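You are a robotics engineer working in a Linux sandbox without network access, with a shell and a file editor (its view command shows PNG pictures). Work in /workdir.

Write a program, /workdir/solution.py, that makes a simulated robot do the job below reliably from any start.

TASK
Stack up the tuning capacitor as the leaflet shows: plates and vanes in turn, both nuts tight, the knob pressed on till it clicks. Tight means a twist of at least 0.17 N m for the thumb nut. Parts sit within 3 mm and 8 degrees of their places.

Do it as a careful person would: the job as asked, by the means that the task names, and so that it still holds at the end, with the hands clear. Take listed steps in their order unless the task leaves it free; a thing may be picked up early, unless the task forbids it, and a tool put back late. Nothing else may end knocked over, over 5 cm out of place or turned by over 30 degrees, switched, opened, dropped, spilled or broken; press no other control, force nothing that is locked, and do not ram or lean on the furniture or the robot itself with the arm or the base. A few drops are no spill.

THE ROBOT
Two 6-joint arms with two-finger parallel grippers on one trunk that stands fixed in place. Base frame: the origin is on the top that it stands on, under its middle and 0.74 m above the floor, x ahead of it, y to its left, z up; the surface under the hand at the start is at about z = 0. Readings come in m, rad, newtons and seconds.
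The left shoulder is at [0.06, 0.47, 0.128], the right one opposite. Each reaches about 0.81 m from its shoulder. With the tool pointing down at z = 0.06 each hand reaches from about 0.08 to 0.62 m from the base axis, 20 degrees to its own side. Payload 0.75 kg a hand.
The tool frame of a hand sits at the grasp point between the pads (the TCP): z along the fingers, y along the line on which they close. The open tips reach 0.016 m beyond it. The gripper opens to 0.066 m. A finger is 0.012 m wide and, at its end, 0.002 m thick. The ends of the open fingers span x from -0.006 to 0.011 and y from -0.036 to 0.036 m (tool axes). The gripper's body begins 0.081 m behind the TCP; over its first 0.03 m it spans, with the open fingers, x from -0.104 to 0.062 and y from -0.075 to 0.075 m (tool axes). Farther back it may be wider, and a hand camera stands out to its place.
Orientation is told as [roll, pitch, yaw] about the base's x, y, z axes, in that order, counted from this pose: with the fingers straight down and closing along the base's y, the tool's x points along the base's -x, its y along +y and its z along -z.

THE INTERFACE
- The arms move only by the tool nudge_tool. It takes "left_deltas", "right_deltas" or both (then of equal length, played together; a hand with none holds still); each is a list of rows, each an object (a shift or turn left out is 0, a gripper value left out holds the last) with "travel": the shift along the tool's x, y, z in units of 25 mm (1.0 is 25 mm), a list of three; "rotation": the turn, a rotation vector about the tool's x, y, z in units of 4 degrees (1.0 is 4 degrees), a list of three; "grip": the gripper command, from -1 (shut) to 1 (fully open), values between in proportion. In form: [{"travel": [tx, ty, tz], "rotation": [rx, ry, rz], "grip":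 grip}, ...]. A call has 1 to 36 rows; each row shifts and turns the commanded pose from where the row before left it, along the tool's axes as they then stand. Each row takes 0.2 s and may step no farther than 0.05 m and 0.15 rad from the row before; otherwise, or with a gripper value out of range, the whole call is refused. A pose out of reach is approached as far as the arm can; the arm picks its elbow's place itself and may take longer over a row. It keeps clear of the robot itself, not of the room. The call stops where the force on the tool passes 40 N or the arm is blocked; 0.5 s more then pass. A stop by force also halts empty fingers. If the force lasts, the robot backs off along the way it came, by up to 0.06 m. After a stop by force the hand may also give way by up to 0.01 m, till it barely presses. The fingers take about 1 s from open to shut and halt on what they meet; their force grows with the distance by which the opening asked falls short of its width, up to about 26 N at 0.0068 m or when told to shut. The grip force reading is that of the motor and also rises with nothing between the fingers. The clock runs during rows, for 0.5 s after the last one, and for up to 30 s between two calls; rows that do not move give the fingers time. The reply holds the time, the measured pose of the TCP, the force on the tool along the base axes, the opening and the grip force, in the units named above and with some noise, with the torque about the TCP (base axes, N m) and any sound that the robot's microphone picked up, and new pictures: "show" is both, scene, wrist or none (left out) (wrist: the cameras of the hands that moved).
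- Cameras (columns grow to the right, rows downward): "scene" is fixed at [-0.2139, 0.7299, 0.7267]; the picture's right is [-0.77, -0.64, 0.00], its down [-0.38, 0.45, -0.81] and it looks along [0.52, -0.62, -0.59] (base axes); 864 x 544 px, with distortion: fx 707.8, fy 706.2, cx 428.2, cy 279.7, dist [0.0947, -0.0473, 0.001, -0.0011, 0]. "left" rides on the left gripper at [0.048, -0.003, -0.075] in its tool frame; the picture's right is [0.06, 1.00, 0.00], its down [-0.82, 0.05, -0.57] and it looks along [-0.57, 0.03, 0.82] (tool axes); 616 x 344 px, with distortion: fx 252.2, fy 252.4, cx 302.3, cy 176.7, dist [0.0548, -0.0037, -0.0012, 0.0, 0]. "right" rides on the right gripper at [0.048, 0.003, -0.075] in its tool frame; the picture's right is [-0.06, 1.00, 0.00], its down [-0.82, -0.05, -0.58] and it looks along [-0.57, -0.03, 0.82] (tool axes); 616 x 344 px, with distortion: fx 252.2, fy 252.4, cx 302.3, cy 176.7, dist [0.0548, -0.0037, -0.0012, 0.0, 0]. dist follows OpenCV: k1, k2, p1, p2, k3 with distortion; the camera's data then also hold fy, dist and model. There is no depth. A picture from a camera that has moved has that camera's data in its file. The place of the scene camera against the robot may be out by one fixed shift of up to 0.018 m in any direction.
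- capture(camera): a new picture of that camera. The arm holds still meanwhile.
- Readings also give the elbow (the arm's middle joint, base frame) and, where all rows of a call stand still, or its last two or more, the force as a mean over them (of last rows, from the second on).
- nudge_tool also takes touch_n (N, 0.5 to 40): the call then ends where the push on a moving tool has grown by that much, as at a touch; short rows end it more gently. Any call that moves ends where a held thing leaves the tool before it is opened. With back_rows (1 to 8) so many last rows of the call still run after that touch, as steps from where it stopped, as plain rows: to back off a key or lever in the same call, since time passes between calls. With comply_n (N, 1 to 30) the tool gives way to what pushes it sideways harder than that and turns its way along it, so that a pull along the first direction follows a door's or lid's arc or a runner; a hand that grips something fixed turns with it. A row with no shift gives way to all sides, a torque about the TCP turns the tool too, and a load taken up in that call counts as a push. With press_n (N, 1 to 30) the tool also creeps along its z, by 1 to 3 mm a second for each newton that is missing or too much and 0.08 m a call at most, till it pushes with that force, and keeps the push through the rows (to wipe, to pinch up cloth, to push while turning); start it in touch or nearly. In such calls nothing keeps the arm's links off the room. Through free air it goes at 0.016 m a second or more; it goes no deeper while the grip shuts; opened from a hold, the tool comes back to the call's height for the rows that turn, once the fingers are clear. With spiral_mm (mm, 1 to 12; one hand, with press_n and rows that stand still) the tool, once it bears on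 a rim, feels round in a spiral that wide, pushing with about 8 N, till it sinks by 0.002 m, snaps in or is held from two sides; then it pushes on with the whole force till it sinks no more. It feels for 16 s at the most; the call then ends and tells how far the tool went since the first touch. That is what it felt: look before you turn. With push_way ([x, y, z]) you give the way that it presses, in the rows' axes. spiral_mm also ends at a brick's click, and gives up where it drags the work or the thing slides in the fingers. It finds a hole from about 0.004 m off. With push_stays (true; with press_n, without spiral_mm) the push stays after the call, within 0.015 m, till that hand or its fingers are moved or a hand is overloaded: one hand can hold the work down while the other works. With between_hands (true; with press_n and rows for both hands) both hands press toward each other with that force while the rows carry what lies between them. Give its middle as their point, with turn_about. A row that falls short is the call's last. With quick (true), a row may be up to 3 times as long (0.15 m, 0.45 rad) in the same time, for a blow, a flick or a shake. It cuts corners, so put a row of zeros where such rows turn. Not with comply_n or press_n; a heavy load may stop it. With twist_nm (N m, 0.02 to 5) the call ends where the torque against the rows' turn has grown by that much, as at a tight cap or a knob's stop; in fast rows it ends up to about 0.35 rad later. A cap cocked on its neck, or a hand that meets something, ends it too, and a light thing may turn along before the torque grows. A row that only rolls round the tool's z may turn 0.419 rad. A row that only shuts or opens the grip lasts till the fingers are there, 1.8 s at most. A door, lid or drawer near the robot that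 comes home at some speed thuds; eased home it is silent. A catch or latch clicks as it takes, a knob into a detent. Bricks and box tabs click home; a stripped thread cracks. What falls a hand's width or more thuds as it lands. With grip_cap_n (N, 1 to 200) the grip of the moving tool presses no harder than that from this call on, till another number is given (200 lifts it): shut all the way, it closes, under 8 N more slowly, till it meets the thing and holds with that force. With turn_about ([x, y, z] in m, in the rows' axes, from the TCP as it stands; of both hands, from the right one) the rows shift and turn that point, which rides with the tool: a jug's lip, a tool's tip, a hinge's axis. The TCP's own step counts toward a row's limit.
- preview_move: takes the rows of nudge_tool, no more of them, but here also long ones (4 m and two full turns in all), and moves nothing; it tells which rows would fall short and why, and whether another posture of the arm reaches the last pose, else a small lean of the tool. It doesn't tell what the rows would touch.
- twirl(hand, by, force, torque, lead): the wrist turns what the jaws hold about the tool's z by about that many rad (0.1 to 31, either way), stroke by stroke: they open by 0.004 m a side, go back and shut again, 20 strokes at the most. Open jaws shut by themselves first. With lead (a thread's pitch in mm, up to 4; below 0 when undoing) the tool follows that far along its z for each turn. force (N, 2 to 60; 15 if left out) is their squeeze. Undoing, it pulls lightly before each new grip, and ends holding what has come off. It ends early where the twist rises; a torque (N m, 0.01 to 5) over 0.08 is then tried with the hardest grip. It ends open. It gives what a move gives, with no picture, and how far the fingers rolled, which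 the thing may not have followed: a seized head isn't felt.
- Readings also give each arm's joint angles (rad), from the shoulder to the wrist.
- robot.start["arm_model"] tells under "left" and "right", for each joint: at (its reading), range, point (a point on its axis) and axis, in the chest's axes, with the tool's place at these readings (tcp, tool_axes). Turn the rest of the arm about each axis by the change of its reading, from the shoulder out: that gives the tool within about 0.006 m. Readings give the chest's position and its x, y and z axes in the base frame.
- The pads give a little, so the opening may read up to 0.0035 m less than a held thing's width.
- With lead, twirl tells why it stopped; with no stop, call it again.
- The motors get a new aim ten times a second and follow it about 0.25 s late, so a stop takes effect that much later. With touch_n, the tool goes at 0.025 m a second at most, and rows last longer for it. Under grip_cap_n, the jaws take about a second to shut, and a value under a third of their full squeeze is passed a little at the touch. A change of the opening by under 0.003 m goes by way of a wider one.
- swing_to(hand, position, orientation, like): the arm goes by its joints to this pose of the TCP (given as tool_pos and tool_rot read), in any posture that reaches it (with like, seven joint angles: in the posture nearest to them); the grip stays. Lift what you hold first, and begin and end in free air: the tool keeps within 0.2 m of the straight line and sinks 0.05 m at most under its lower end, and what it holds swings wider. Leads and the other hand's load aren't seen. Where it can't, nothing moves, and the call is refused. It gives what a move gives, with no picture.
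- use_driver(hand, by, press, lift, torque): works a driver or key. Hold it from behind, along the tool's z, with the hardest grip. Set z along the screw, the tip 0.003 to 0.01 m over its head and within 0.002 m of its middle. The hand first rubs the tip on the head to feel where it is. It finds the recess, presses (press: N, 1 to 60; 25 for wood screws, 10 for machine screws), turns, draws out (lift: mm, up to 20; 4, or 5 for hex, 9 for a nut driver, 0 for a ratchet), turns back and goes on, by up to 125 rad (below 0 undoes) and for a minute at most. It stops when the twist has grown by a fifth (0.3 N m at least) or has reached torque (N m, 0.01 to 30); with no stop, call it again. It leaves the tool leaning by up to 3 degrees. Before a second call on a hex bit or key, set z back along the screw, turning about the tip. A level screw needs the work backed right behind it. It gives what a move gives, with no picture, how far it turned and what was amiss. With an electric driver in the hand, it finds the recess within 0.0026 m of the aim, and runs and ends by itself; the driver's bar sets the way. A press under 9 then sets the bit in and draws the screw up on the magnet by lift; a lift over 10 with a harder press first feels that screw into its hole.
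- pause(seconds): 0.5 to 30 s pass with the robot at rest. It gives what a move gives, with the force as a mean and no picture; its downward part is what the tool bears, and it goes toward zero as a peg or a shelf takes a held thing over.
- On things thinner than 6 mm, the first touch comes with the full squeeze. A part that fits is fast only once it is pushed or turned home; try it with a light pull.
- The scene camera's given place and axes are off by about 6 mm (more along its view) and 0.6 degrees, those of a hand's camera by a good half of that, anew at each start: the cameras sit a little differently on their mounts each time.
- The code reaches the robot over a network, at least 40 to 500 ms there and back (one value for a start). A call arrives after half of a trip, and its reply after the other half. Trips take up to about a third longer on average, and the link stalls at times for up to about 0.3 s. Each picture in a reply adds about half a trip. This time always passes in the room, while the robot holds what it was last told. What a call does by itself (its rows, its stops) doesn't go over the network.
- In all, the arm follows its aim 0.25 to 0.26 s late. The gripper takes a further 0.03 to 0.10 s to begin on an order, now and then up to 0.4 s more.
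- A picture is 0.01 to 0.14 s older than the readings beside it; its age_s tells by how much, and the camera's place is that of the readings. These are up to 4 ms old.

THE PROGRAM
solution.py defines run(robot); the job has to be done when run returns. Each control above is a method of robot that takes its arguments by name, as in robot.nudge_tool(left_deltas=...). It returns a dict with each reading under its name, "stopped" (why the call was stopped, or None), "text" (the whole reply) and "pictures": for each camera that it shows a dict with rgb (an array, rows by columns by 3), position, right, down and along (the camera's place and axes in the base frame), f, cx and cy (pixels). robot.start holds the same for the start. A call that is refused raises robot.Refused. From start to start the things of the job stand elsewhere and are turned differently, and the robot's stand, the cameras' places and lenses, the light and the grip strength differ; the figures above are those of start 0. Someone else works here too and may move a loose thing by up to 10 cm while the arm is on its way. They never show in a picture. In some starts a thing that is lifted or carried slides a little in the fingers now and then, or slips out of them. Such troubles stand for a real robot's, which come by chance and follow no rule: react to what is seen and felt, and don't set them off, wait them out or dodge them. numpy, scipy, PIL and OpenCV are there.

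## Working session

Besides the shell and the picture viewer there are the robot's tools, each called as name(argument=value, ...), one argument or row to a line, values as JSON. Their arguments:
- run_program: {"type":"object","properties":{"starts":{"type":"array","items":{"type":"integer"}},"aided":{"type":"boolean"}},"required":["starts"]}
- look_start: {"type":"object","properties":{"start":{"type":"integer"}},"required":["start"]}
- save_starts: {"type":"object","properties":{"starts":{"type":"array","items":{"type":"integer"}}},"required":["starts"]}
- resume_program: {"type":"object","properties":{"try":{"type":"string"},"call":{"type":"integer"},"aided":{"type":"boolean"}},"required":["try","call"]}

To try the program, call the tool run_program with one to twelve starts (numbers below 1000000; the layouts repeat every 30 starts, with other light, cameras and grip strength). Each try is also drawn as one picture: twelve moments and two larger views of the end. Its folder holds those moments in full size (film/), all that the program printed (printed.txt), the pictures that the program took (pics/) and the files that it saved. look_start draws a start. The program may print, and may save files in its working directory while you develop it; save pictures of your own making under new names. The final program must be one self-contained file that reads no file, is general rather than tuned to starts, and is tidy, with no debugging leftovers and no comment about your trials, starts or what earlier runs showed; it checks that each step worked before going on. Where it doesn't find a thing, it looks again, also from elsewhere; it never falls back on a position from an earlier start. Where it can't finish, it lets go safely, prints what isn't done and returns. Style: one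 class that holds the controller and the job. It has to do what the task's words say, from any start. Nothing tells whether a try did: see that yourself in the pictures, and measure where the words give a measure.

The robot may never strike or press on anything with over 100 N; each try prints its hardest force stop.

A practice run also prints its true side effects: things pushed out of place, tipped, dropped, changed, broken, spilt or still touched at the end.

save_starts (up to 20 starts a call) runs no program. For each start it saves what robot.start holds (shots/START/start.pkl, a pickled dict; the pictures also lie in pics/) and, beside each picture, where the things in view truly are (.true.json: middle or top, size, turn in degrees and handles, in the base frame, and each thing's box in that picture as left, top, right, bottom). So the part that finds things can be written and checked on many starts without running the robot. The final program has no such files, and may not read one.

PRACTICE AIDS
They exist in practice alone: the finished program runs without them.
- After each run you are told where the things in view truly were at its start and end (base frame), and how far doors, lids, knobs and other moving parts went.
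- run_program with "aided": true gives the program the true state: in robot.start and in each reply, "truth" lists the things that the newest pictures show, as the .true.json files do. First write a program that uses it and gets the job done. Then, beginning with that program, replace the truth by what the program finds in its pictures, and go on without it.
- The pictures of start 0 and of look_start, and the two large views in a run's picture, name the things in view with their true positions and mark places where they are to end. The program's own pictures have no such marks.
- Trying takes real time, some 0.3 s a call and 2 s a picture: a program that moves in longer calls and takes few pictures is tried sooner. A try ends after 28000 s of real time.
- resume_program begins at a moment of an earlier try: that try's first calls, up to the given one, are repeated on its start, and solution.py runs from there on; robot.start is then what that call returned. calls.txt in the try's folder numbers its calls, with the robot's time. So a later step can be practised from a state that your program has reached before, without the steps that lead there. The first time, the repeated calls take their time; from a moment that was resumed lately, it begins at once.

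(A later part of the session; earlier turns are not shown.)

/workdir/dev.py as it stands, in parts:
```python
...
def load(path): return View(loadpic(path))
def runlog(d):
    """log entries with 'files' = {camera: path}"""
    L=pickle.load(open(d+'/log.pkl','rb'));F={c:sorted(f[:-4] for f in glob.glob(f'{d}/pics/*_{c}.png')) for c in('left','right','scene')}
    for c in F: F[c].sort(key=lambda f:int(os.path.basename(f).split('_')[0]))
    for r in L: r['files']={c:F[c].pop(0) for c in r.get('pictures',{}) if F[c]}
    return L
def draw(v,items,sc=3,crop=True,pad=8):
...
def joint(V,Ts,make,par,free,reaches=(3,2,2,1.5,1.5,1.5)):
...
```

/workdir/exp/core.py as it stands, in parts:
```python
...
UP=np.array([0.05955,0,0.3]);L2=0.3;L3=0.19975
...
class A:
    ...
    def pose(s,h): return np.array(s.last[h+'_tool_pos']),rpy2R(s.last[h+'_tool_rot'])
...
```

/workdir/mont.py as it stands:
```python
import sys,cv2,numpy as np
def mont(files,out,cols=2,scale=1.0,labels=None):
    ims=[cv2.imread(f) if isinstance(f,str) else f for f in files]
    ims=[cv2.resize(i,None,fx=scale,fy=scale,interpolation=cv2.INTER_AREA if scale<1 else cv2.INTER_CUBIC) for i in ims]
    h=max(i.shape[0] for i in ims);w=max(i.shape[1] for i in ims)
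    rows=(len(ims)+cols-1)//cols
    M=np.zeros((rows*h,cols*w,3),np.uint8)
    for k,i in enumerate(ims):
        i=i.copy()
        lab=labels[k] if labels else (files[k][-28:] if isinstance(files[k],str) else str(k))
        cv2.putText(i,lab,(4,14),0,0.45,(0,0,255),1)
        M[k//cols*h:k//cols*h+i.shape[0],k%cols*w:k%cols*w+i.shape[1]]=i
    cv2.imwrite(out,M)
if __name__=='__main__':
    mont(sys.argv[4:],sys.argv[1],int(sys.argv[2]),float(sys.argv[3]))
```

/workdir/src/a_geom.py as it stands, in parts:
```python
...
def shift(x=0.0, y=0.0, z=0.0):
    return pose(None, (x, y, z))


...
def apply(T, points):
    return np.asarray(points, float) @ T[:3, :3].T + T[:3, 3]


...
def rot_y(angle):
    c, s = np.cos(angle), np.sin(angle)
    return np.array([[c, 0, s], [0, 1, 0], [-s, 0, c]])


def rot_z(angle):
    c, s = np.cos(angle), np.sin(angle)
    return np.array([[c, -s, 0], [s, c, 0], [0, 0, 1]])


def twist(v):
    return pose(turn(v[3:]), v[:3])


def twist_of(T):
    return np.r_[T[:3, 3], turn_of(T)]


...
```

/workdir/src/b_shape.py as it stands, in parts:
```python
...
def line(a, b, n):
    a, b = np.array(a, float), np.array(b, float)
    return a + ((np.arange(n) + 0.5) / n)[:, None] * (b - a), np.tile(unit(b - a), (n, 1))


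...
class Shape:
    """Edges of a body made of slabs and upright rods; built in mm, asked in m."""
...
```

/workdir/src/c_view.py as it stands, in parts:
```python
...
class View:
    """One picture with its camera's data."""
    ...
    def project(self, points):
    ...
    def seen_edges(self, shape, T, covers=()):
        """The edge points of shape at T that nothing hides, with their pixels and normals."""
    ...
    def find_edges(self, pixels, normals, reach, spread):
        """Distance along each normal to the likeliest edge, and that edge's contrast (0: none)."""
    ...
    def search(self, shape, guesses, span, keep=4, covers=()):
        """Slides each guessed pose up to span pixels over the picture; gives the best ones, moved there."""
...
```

View /workdir/tmp/m6.png

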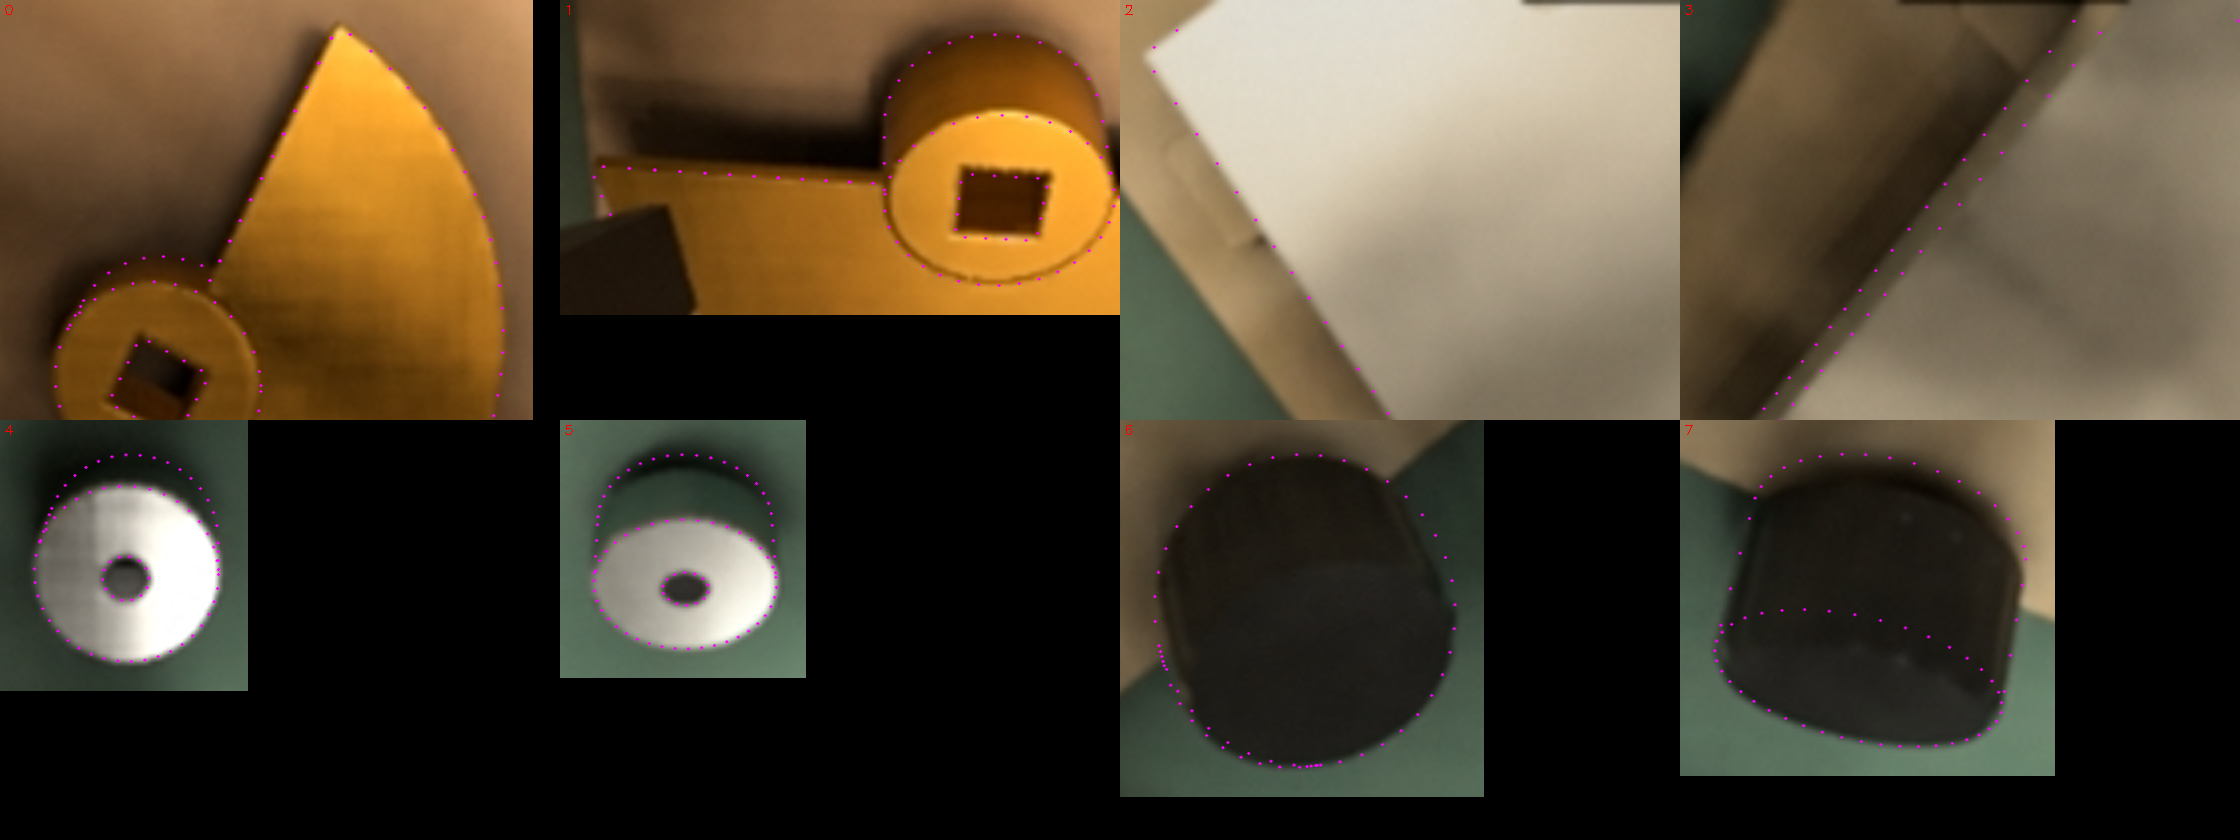

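```bash
cd /workdir
cat > exp/fit6.py <<'E'
exec(open('exp/fit3.py').read().split("if __name__")[0])
from scipy.optimize import least_squares
import importlib.util
C={};exec(open('exp/core.py').read(),C)
par,Ts,meta=pickle.load(open('tmp/base4.pkl','rb'))
for T in Ts: T[:3,3]*=48/49
def grav(h,q):
    A=rot_z(q[0])@rot_y(q[1]);B=A@rot_y(q[2]);R=B@rot_z(q[3])@rot_y(q[4]);e=A@C['UP'];w=e+B[:,2]*.3;r=rot_z(q[0])[:,0]
    m=[(.8,e*.6),(.5,e+B[:,2]*.15),(1.,w+R[:,2]*.08)]
    t2=sum(a*p@r for a,p in m);t3=sum(a*(p-e)@r for a,p in m[1:]);c=R[:,2]*.08
    return np.array([0,t2,t3,np.cross(c,-UP)@B[:,2],np.cross(c,-UP)@R[:,1],0])*9.81
groups={}
for T,m in zip(Ts,meta): groups.setdefault((m[0],m[1]['hand']),[]).append((T,m))
for (d,h),G in groups.items():
    Q=[];Cm=[];Dq=[]
    for T,m in G:
        r=m[1];v=load(r['files'][h]);tool=pose(C['rpy2R'](r[h+'_tool_rot']),r[h+'_tool_pos']);Q.append(C['ik'](h,tool[:3,3],tool[:3,:3]));Cm.append(inv(tool)@v.T);Dq.append(np.sign(C['ik'](h,*r['cmd'][h])-Q[-1]))
    M=pose(Rotation.from_matrix([c[:3,:3] for c in Cm]).mean().as_matrix(),np.mean([c[:3,3] for c in Cm],0));W=G[0][1][2]
    def res(x,pr=True):
        o=[]
        for (T,m),q,dq in zip(G,Q,Dq):
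            p,R=C['fk'](h,q+x[:6]+grav(h,q)*x[6:12]+dq*x[22:28]);E=inv(W@shift(0,0,x[19])@twist(np.r_[x[20:22],0,0,0,0]))@pose(R,p)@M@twist(x[12:18])@pose(T[:3,:3],T[:3,3]*(1+x[18]));o.append(twist_of(E@shift(0,0,.04))-[0,0,.04,0,0,0])
        o=np.array(o)
        return np.r_[(o/([.0004]*3+[.003]*3)).ravel(),x/np.r_[[.03]*6,[.01]*6,[.003]*3,[.005]*3,.01,.001,.0005,.0005,[.003]*6]] if pr else o
    s=least_squares(res,np.zeros(28),x_scale=.01);x=s.x
    print(d,h,len(G),'raw',(res(x*0,False).mean(0)*[1e3,1e3,1e3,57,57,57]).round(1),'sd',(res(x*0,False).std(0)*[1e3,1e3,1e3,57,57,57]).round(2),'rms',(np.sqrt((res(x,False)**2).mean(0))*[1e3,1e3,1e3,57,57,57]).round(2))
    print('   off deg',(x[:6]/DEG).round(2),'sag',(x[6:12]/DEG).round(2),'mount',(x[12:15]*1e3).round(1),(x[15:18]/DEG).round(2),'scale',x[18].round(4),'z',(x[19]*1e3).round(1),'lash',(x[22:]/DEG).round(2),grav(h,Q[0]).round(1))
E
python3 exp/fit6.py
```

```text
runs/006_start12 left 12 raw [-5.   2.5  3.7  0.3  1.4 -2. ] sd [3.96 3.82 1.48 0.15 0.26 0.21] rms [0.18 0.23 0.2  0.11 0.12 0.03]
   off deg [-0.11 -0.4   0.51 -0.92 -1.32 -1.87] sag [ 0.    0.01  0.02  0.37 -0.39  0.  ] mount [2.4 1.6 2.9] [-0.01  0.1  -0.02] scale 0.0055 z 1.1 lash [ 0.01  0.   -0.    0.02  0.01  0.05] [ 0.   8.1  3.5  0.1 -0.1  0. ]
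runs/006_start12 right 4 raw [ 2.2 -4.   4.3 -0.   0.2  2. ] sd [2.87 5.03 1.15 0.28 0.48 0.2 ] rms [0.18 0.07 0.27 0.09 0.05 0.01]
   off deg [ 0.08  0.84 -0.05 -0.52  0.17  2.16] sag [ 0.   -0.06 -0.04 -0.14 -0.13 -0.  ] mount [0.7 2.6 4.8] [-0.04 -0.01  0.06] scale 0.0063 z 0.2 lash [-0.06 -0.01 -0.06 -0.   -0.    0.04] [0.  8.9 3.6 0.1 0.  0. ]
runs/006_start22 left 7 raw [ 0.6  0.9  0.1  0.4  0.4 -0.4] sd [1.49 3.1  0.91 0.29 0.27 0.09] rms [0.09 0.11 0.25 0.08 0.09 0.05]
   off deg [-0.01  0.18  0.86 -0.4  -0.59 -0.45] sag [-0.   -0.04 -0.14  0.47 -0.02  0.  ] mount [ 0.1 -1.8 -2.1] [ 0.23 -0.18 -0.14] scale -0.0041 z 0.4 lash [ 0.   -0.   -0.    0.01 -0.03 -0.  ] [ 0.   8.5  3.7 -0.1  0.   0. ]
runs/006_start22 right 9 raw [ 0.9 -2.8 -1.2 -2.6  1.  -2.3] sd [2.98 2.18 2.91 0.15 0.21 0.29] rms [0.15 0.18 0.23 0.1  0.1  0.03]
   off deg [ 1.22  0.5  -0.5  -2.78 -0.34 -0.6 ] sag [ 0.   -0.02  0.08  0.19  0.06  0.  ] mount [ 0.2  0.1 -0.7] [ 0.13 -0.03 -0.04] scale -0.0118 z 0.2 lash [ 0.01 -0.    0.   -0.   -0.03  0.01] [ 0.   7.6  3.6  0.1 -0.   0. ]
runs/006_start20 left 12 raw [-6.5 -0.6  6.7 -0.8  2.4 -1.8] sd [3.51 3.9  2.32 0.62 0.25 0.2 ] rms [0.3  0.4  0.64 0.21 0.26 0.06]
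   off deg [-0.48  1.33 -0.14  2.16  0.4  -2.64] sag [ 0.   -0.04 -0.03 -0.51  0.45 -0.  ] mount [-1.8 -3.3 -2.2] [0.15 0.3  0.14] scale -0.0065 z 0.2 lash [-0.01 -0.01  0.06 -0.01  0.06  0.09] [ 0.   7.4  3.6  0.  -0.1  0. ]
runs/006_start20 right 8 raw [-4.1  8.7  7.9  4.2  1.8 -2. ] sd [2.56 1.89 3.52 0.28 0.16 0.52] rms [0.41 0.51 0.63 0.22 0.14 0.08]
   off deg [ 0.89  1.81  0.79 -3.92  0.54 -1.12] sag [ 0.   -0.09 -0.23 -0.21 -0.14 -0.  ] mount [ 1.3  0.6 -2.7] [ 0.04 -0.4  -0.33] scale 0.0039 z -0.3 lash [-0.02 -0.02  0.01 -0.02 -0.01 -0.05] [ 0.   8.8  3.6  0.1 -0.   0. ]
```

```bash
cd /workdir
cat > exp/fit7.py <<'E'
exec(open('dev.py').read())
L=[r for r in runlog('runs/006_start12') if r['tag']=='fingers' and r['hand']=='left']
print([(r['left_grip_width'],r['files']['left'][-8:]) for r in L])
g=lambda r:(255*(cv2.imread(r['files']['left']+'.png')/255.)**.6).astype(np.uint8)
mont([g(L[4]),g(L[1]),g(L[3])],'tmp/m1.png',3,1)
mont([cv2.imread('tmp/m1.png'),np.hstack([cv2.resize(g(L[i])[100:180,x:x+102],None,fx=6,fy=6,interpolation=cv2.INTER_CUBIC) for i,x in((4,160),(4,370),(3,260))])],'tmp/m1.png',1,1)
E
python3 exp/fit7.py
```

```text
[(0.05, '050_left'), (0.0331, '051_left'), (0.0173, '052_left'), (0.0, '054_left'), (0.0656, '055_left')]
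```

View /workdir/tmp/m1.png

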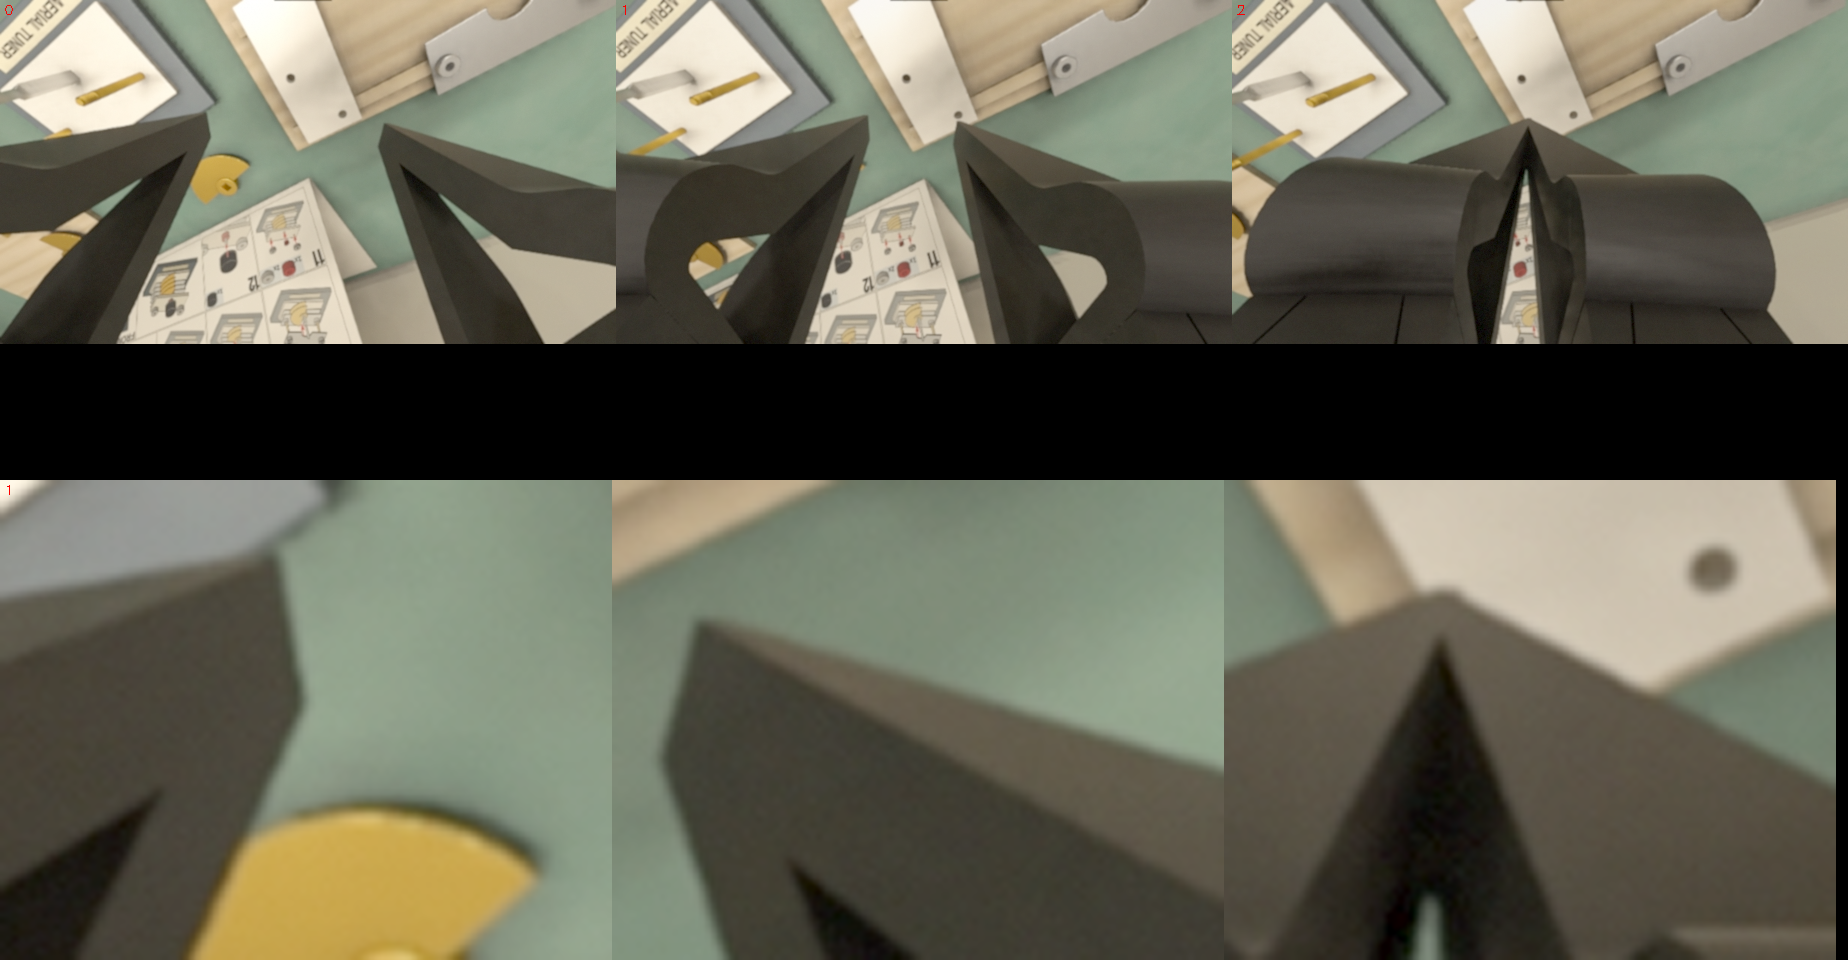

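```bash
cd /workdir; cat > exp/fit7.py <<'E'
exec(open('dev.py').read())
C={};exec(open('exp/core.py').read(),C)
def fingers(p,w):
    S=Shape();A=(p['ax'],p['ay'],p['az']);B=(p['bx'],p['by'],p['bz']);Cc=(p['cx'],p['cy'],-35);D=(p['dx'],p['dy'],-25)
    for s in(-1,1):
        f=lambda q:(q[0],s*(q[1]+w*500),q[2])
        for a,b,n in((A,B,10),(B,Cc,30),(A,D,30)):
            P,T=line(f(a),f(b),n);S.edges=np.vstack([S.edges,np.c_[P,T,np.zeros((n,4))]])
    return S
par=dict(ax=6,ay=0,az=16,bx=-6,by=0,bz=16,cx=-15,cy=1,dx=12,dy=16)
D=[]
for s in range(30):
    r=pickle.load(open(f'shots/{s}/start.pkl','rb'))
    for h in('left','right'): v=View(r['pictures'][h]);D.append([(v,r[h+'_grip_width'],inv(v.T)@pose(C['rpy2R'](r[h+'_tool_rot']),r[h+'_tool_pos']))])
for d in('runs/006_start12','runs/006_start22','runs/006_start20'):
    L=runlog(d)
    for h in('left','right'):
        G=[]
        for r in L:
            if r['tag']=='fingers' and r['hand']==h and r[h+'_grip_width']>.01: v=load(r['files'][h]);G.append((v,r[h+'_grip_width'],inv(v.T)@pose(C['rpy2R'](r[h+'_tool_rot']),r[h+'_tool_pos'])))
        D.append(G)
# start from hand-picked corners
v,w,T=D[60][4-1];print(w)
for n,uv in(('A',(206,112.5)),('B',(210.5,137)),('C',(112,344)),('D',(80,138))): r=v.ray(uv);Ti=inv(T);d=Ti[:3,:3]@r;print(n,[( (Ti[:3,3]+d*(z-Ti[2,3])/d[2])*1e3).round(1) for z in(.016,-.025,-.035)])
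X=[np.zeros(6) for G in D];sig=np.array([.0025]*3+[.004]*3);free=list(par)
for i,G in enumerate(D):
    v,w,T=G[-1];S=fingers(par,w);g=v.search(S,[T@shift(0,0,z) for z in(-.004,0,.004)],16,1)[0];X[i][:3]=(inv(T)@g)[:3,3]*0+(inv(T)@np.r_[g[:3,3],1])[:3]
for reach in(12,10,8,6,5,4,3,3,2,2,2,1.5,1.5):
    H=np.eye(len(free))*.05;g=np.zeros(len(free));R=[];keep=[]
    for i,G in enumerate(D):
        Hp=np.diag(1/sig**2);gp=-Hp@X[i];B=0
        for v,w,T0 in G:
            T=T0@twist(X[i]);S=fingers(par,w);seen,P,uv,n=v.seen_edges(S,T);off,st=v.find_edges(uv,n,np.ceil(reach),.6*reach)
            J=((np.array([v.project(apply(T@twist(d),P)) for d in np.eye(6)*1e-5])-uv)*n).sum(2).T/1e-5
            K=((np.array([v.project(apply(T,fingers({**par,k:par[k]+.01},w).edges[seen,:3]*MM)) for k in free])-uv)*n).sum(2).T/.01
            wt=np.minimum(st/15,1)/(1+(off/(.4*reach))**2)**2/(4 if len(G)==1 else .5)
            Hp=Hp+J.T@(wt[:,None]*J);gp=gp+J.T@(wt*off);B=B+K.T@(wt[:,None]*J);H+=K.T@(wt[:,None]*K);g+=K.T@(wt*off);R.append(off[st>0])
        A=np.linalg.inv(Hp);H-=B@A@B.T;g-=B@A@gp;keep.append((A,gp,B))
    x=np.linalg.solve(H,g)
    for k,d in zip(free,x): par[k]+=d
    for i,(A,gp,B) in enumerate(keep): X[i]+=A@(gp-B.T@x)
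print({k:round(float(v),2) for k,v in par.items()},np.median(np.abs(np.concatenate(R))));X=np.array(X)*[1e3,1e3,1e3,57,57,57];print(X.mean(0),X.std(0));print(-X[60:].round(1))
im=[]
for i,j in((60,3),(60,1),(63,0),(10,0)):
    v,w,T=D[i][j];im.append(draw(v,[(fingers(par,w),T@twist(X[i]/[1e3,1e3,1e3,57,57,57]))],1.3,False))
mont(im,'tmp/m1.png',2,1)
E
python3 exp/fit7.py
```

```text
0.0656
A [array([ 10.9, -35.8,  16. ]), array([ 27.6, -20.8, -25. ]), array([ 31.7, -17.1, -35. ])]
B [array([  1. , -35.7,  16. ]), array([ 22.1, -20.7, -25. ]), array([ 27.3, -17.1, -35. ])]
C [array([-179.7, -133.1,   16. ]), array([-77.2, -74.3, -25. ]), array([-52.2, -59.9, -35. ])]
D [array([ -3. , -84.8,  16. ]), array([ 19.9, -47.8, -25. ]), array([ 25.5, -38.7, -35. ])]
{'ax': 7.95, 'ay': 0.08, 'az': 17.52, 'bx': -2.24, 'by': -0.09, 'bz': 17.05, 'cx': -21.26, 'cy': 5.22, 'dx': 16.09, 'dy': 20.02} 0.16374783962965012
[ 0.0009 -0.1483 -0.001  -0.0053 -0.     -0.0196] [2.3853 2.1561 2.6857 0.1086 0.0559 0.1804]
[[-3.9  2.4  2.7  0.1 -0.   0.2]
 [-2.4 -1.8 -4.5  0.1 -0.1  0.9]
 [ 2.7  0.1 -1.  -0.2  0.2  0. ]
 [-0.2  0.  -3.6  0.2 -0.1  0.5]
 [ 4.  -1.4 -0.9 -0.1  0.1 -0.4]
 [-0.8  1.4  0.3  0.5  0.  -0.1]]
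```

```bash
cd /workdir
cat > exp/top.py <<'E'
exec(open('dev.py').read())
def top(v,res=.0035):
    X,Y=np.meshgrid(np.arange(.8,-.15,-res),np.arange(.75,-.8,-res),indexing='ij');uv=v.project(apply(inv(v.T),np.stack([X,Y,X*0],-1))).astype(np.float32)
    im=cv2.remap(v.rgb[...,::-1].copy(),uv[...,0],uv[...,1],cv2.INTER_LINEAR)
    for y in(.6,0,-.6): cv2.line(im,(int((.75-y)/res),0),(int((.75-y)/res),999),(0,0,255),1)
    for x in(.7,.5,0): cv2.line(im,(0,int((.8-x)/res)),(999,int((.8-x)/res)),(0,0,255),1)
    return im
S=[3,5,6,7,10,13,14,19,23,24,26,29]
mont([top(load(f'shots/{s}/pics/000_scene')) for s in S],'tmp/m1.png',4,1,[str(s) for s in S])
for s in range(30):
    T={}
    for c in ['scene','left','right']:
        for t in json.load(open(f'shots/{s}/pics/000_{c}.true.json'))['things']: T[(t['name'],tuple(t['centre']))]=t
    o=[]
    for t in T.values():
        c=np.array(t['centre']);r=min(np.hypot(c[0]-.06,c[1]-y) for y in(.47,-.47))
        if any(k in t['name'] for k in('lead','board','leaflet','base','plug')): continue
        if r<.21 or r>.54 or c[0]>.5 or np.hypot(*c[:2])<.14 or t['tilt']>35: o.append(f"{t['name'].split()[-1]}({c[0]},{c[1]}) r{r:.2f} t{t['tilt']}")
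    print(s,'; '.join(o))
E
python3 exp/top.py
```

```text
0 plate(0.164,0.331) r0.17 t10; vane(0.575,-0.365) r0.53 t0; collar(0.211,-0.395) r0.17 t0; nut(0.122,-0.287) r0.19 t0; nut(0.131,-0.352) r0.14 t0
1 plate(0.202,0.371) r0.17 t8; vane(0.418,0.021) r0.57 t0; collar(0.416,-0.054) r0.55 t0; nut(0.115,-0.36) r0.12 t0
2 plate(0.167,0.362) r0.15 t0; nut(0.509,-0.258) r0.50 t20; knob(0.154,-0.306) r0.19 t0
3 plate(0.137,0.285) r0.20 t0; plate(0.431,0.007) r0.59 t0; nut(0.201,-0.338) r0.19 t44
4 plate(0.518,0.392) r0.46 t13; plate(0.457,0.025) r0.60 t0; nut(0.551,-0.302) r0.52 t0
5 plate(0.189,0.373) r0.16 t8; vane(0.52,-0.252) r0.51 t0
6 plate(0.51,0.392) r0.46 t12; nut(0.588,-0.257) r0.57 t0
7 plate(0.527,0.235) r0.52 t12; vane(0.156,-0.284) r0.21 t0; vane(0.471,-0.043) r0.59 t0; vane(0.574,-0.377) r0.52 t0; nut(0.371,-0.608) r0.34 t180
8 vane(0.515,-0.29) r0.49 t0; collar(0.095,-0.318) r0.16 t0; nut(0.137,-0.281) r0.20 t0; nut(0.107,-0.063) r0.41 t0
9 plate(0.193,0.33) r0.19 t0; vane(0.468,-0.082) r0.56 t0; collar(0.36,0.003) r0.56 t0; nut(0.448,0.071) r0.56 t0; nut(0.174,-0.394) r0.14 t0
10 plate(0.417,0.027) r0.57 t9; vane(0.154,-0.344) r0.16 t0; nut(0.598,-0.392) r0.54 t0
11 vane(0.48,-0.104) r0.56 t0; vane(0.518,-0.413) r0.46 t31; nut(0.219,-0.353) r0.20 t90
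12 collar(0.508,-0.283) r0.49 t0; nut(0.137,-0.279) r0.21 t0
13 vane(0.048,-0.29) r0.18 t0
14 plate(0.214,0.389) r0.17 t13; collar(0.275,-0.419) r0.22 t180; nut(0.471,-0.049) r0.59 t0; knob(0.495,-0.126) r0.55 t17
15 plate(0.175,0.324) r0.19 t10; vane(0.478,0.038) r0.60 t0; vane(0.472,-0.055) r0.58 t0; vane(0.645,-0.294) r0.61 t0; nut(0.518,-0.245) r0.51 t0
16 plate(0.21,0.491) r0.15 t1; plate(0.142,0.282) r0.21 t10; vane(0.531,-0.246) r0.52 t0; knob(0.126,-0.345) r0.14 t0
17 plate(0.193,0.36) r0.17 t15; nut(0.406,-0.011) r0.57 t0
18 plate(0.2,0.352) r0.18 t10; vane(0.171,-0.32) r0.19 t0; collar(0.482,-0.183) r0.51 t44; nut(0.448,-0.437) r0.39 t47
19 plate(0.214,0.388) r0.17 t1; vane(0.234,-0.412) r0.18 t0; nut(0.442,0.011) r0.60 t0; knob(0.617,-0.325) r0.58 t0
20 plate(0.256,0.406) r0.21 t0; nut(0.583,-0.204) r0.59 t0; nut(0.192,-0.079) r0.41 t48; knob(0.13,-0.287) r0.20 t0
21 vane(0.565,-0.289) r0.54 t0
22 plate(0.133,0.327) r0.16 t11; vane(0.122,-0.346) r0.14 t0
23 collar(0.103,0.014) r0.46 t0; nut(0.463,-0.311) r0.43 t50
24 plate(0.26,0.415) r0.21 t0; collar(0.431,-0.337) r0.39 t42
25 nut(0.16,-0.348) r0.16 t0; knob(0.241,-0.415) r0.19 t0
26 vane(0.053,-0.286) r0.18 t0; vane(0.246,-0.403) r0.20 t0
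27 plate(0.176,0.344) r0.17 t24; vane(0.413,0.017) r0.57 t0; collar(0.115,-0.304) r0.17 t0; nut(0.118,-0.36) r0.12 t0; nut(0.554,-0.313) r0.52 t0; knob(0.229,-0.445) r0.17 t0
28 plate(0.242,0.375) r0.21 t7; vane(0.529,-0.337) r0.49 t0; collar(0.367,-0.181) r0.42 t90
29 vane(0.502,-0.237) r0.50 t0; collar(0.36,-0.007) r0.55 t0; nut(0.394,-0.338) r0.36 t45
```

View /workdir/tmp/m1.png

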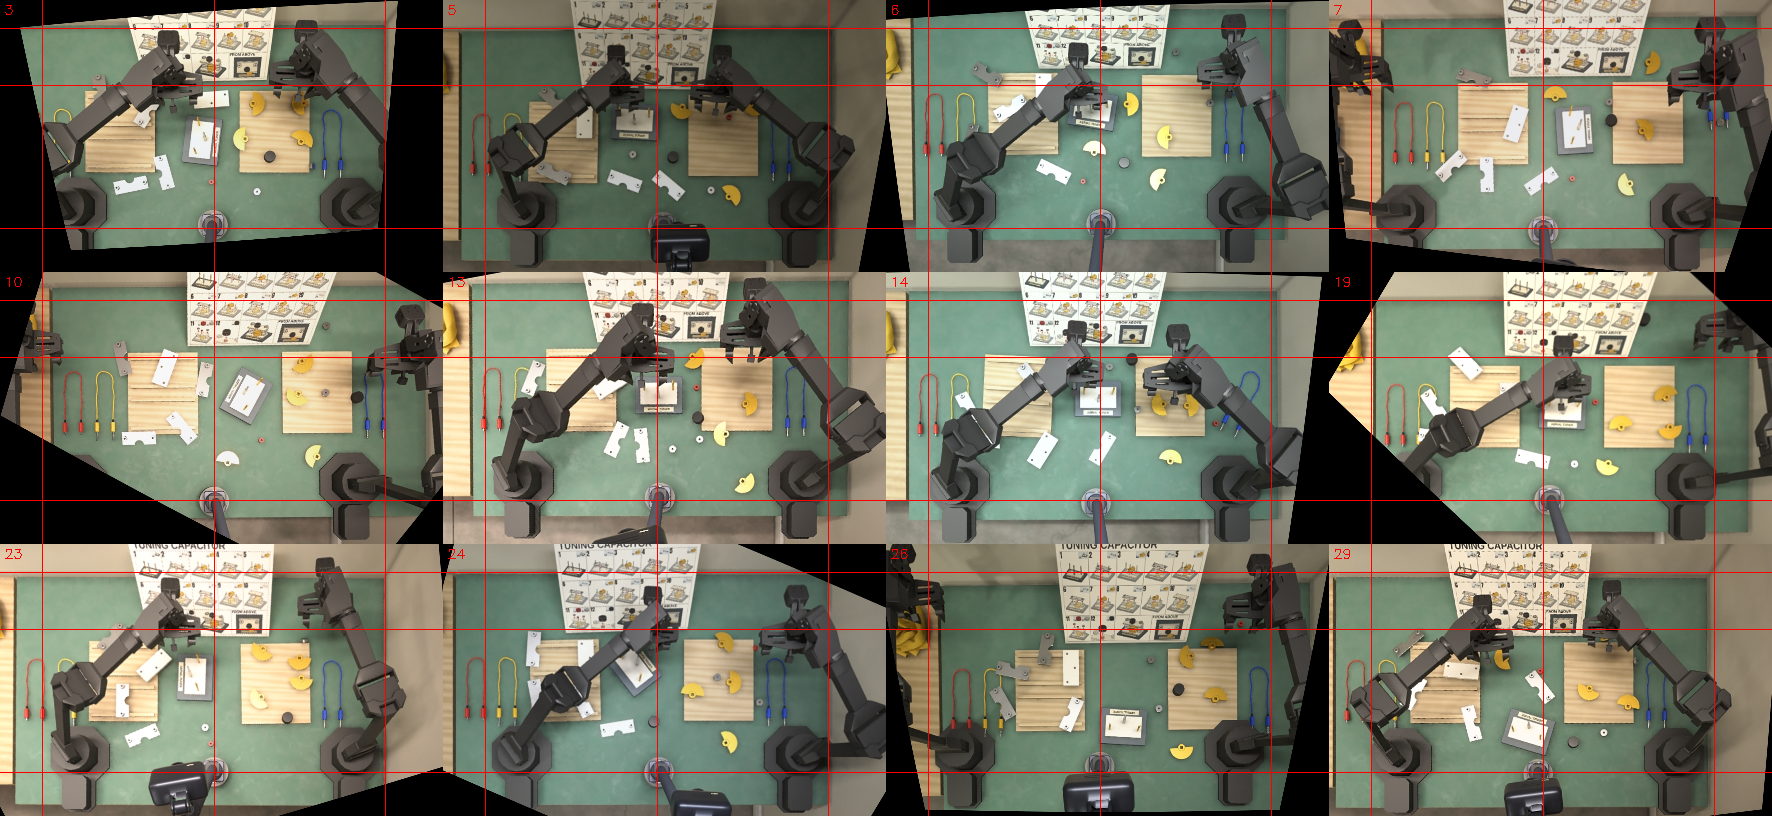

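```bash
cd /workdir
cat > exp/reg.py <<'E'
exec(open('dev.py').read())
C={};exec(open('exp/core.py').read(),C)
exec(open('exp/fit6.py').read().split('groups={}')[0].split('for T in Ts: T[:3,3]*=48/49')[1])
for d in('runs/006_start12','runs/006_start22','runs/006_start20'):
  L=pickle.load(open(d+'/log.pkl','rb'))
  for h in('left','right'):
    E=[];G=[];S=[];prev=None
    for r in L[3:]:
        if r['hand']!=h or r['tag'] in('lift','fingers'): prev=None;continue
        qc=C['ik'](h,*r['cmd'][h]);q=C['ik'](h,np.array(r[h+'_tool_pos']),C['rpy2R'](r[h+'_tool_rot']))
        if prev is not None: E.append(q-qc);G.append(grav(h,q));S.append(qc-prev)
        prev=qc
    E,G,S=map(np.array,(E,G,S));o=''
    for j in range(6):
        m=np.abs(S[:,j])>.04
        if m.sum()<4: continue
        A=np.c_[np.sign(S[m,j]),G[m,j]];x=np.linalg.lstsq(A,E[m,j]*1e3,rcond=None)[0];o+=f' | j{j} lag {x[0]:.1f} g {x[1]:.1f} sd {np.std(E[m,j]*1e3-A@x):.1f}'
    print(d[-7:],h,o)
E
python3 exp/reg.py
```

```text
start12 left  | j0 lag -5.2 g 0.0 sd 1.1 | j1 lag -9.8 g 2.5 sd 3.2 | j2 lag -8.6 g 2.5 sd 3.2 | j3 lag -2.4 g 17.3 sd 1.9 | j4 lag -1.5 g 15.2 sd 2.8 | j5 lag -6.6 g 0.0 sd 2.9
start12 right  | j0 lag -4.5 g 0.0 sd 1.5 | j1 lag -12.1 g 2.9 sd 7.0 | j2 lag -3.9 g 2.1 sd 12.9 | j3 lag -1.2 g 16.0 sd 2.4 | j4 lag -0.7 g 34.0 sd 5.7 | j5 lag -5.4 g 0.0 sd 3.6
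start22 left  | j0 lag -4.5 g 0.0 sd 1.3 | j1 lag -11.9 g 2.7 sd 3.5 | j2 lag -10.9 g 3.4 sd 3.5 | j3 lag -1.7 g 12.4 sd 2.5 | j4 lag -2.8 g -3.8 sd 3.8 | j5 lag -6.6 g 0.0 sd 2.0
start22 right  | j0 lag -4.5 g 0.0 sd 1.8 | j1 lag -10.6 g 2.4 sd 2.5 | j2 lag -7.9 g 3.3 sd 3.2 | j3 lag -0.3 g 30.9 sd 2.7 | j4 lag -1.5 g 9.6 sd 3.4 | j5 lag -8.9 g 0.0 sd 4.2
start20 left  | j0 lag -6.7 g 0.0 sd 2.8 | j1 lag -8.9 g 2.7 sd 3.1 | j2 lag -6.8 g 2.1 sd 4.3 | j3 lag -2.2 g 12.8 sd 3.4 | j4 lag -2.7 g -6.3 sd 4.5 | j5 lag -6.8 g 0.0 sd 4.1
start20 right  | j0 lag -3.8 g 0.0 sd 2.0 | j1 lag -10.4 g 3.3 sd 3.8 | j2 lag -5.3 g 1.1 sd 7.7 | j3 lag -1.4 g 21.3 sd 2.8 | j4 lag -3.6 g 11.8 sd 4.8 | j5 lag -6.4 g 0.0 sd 2.9
```

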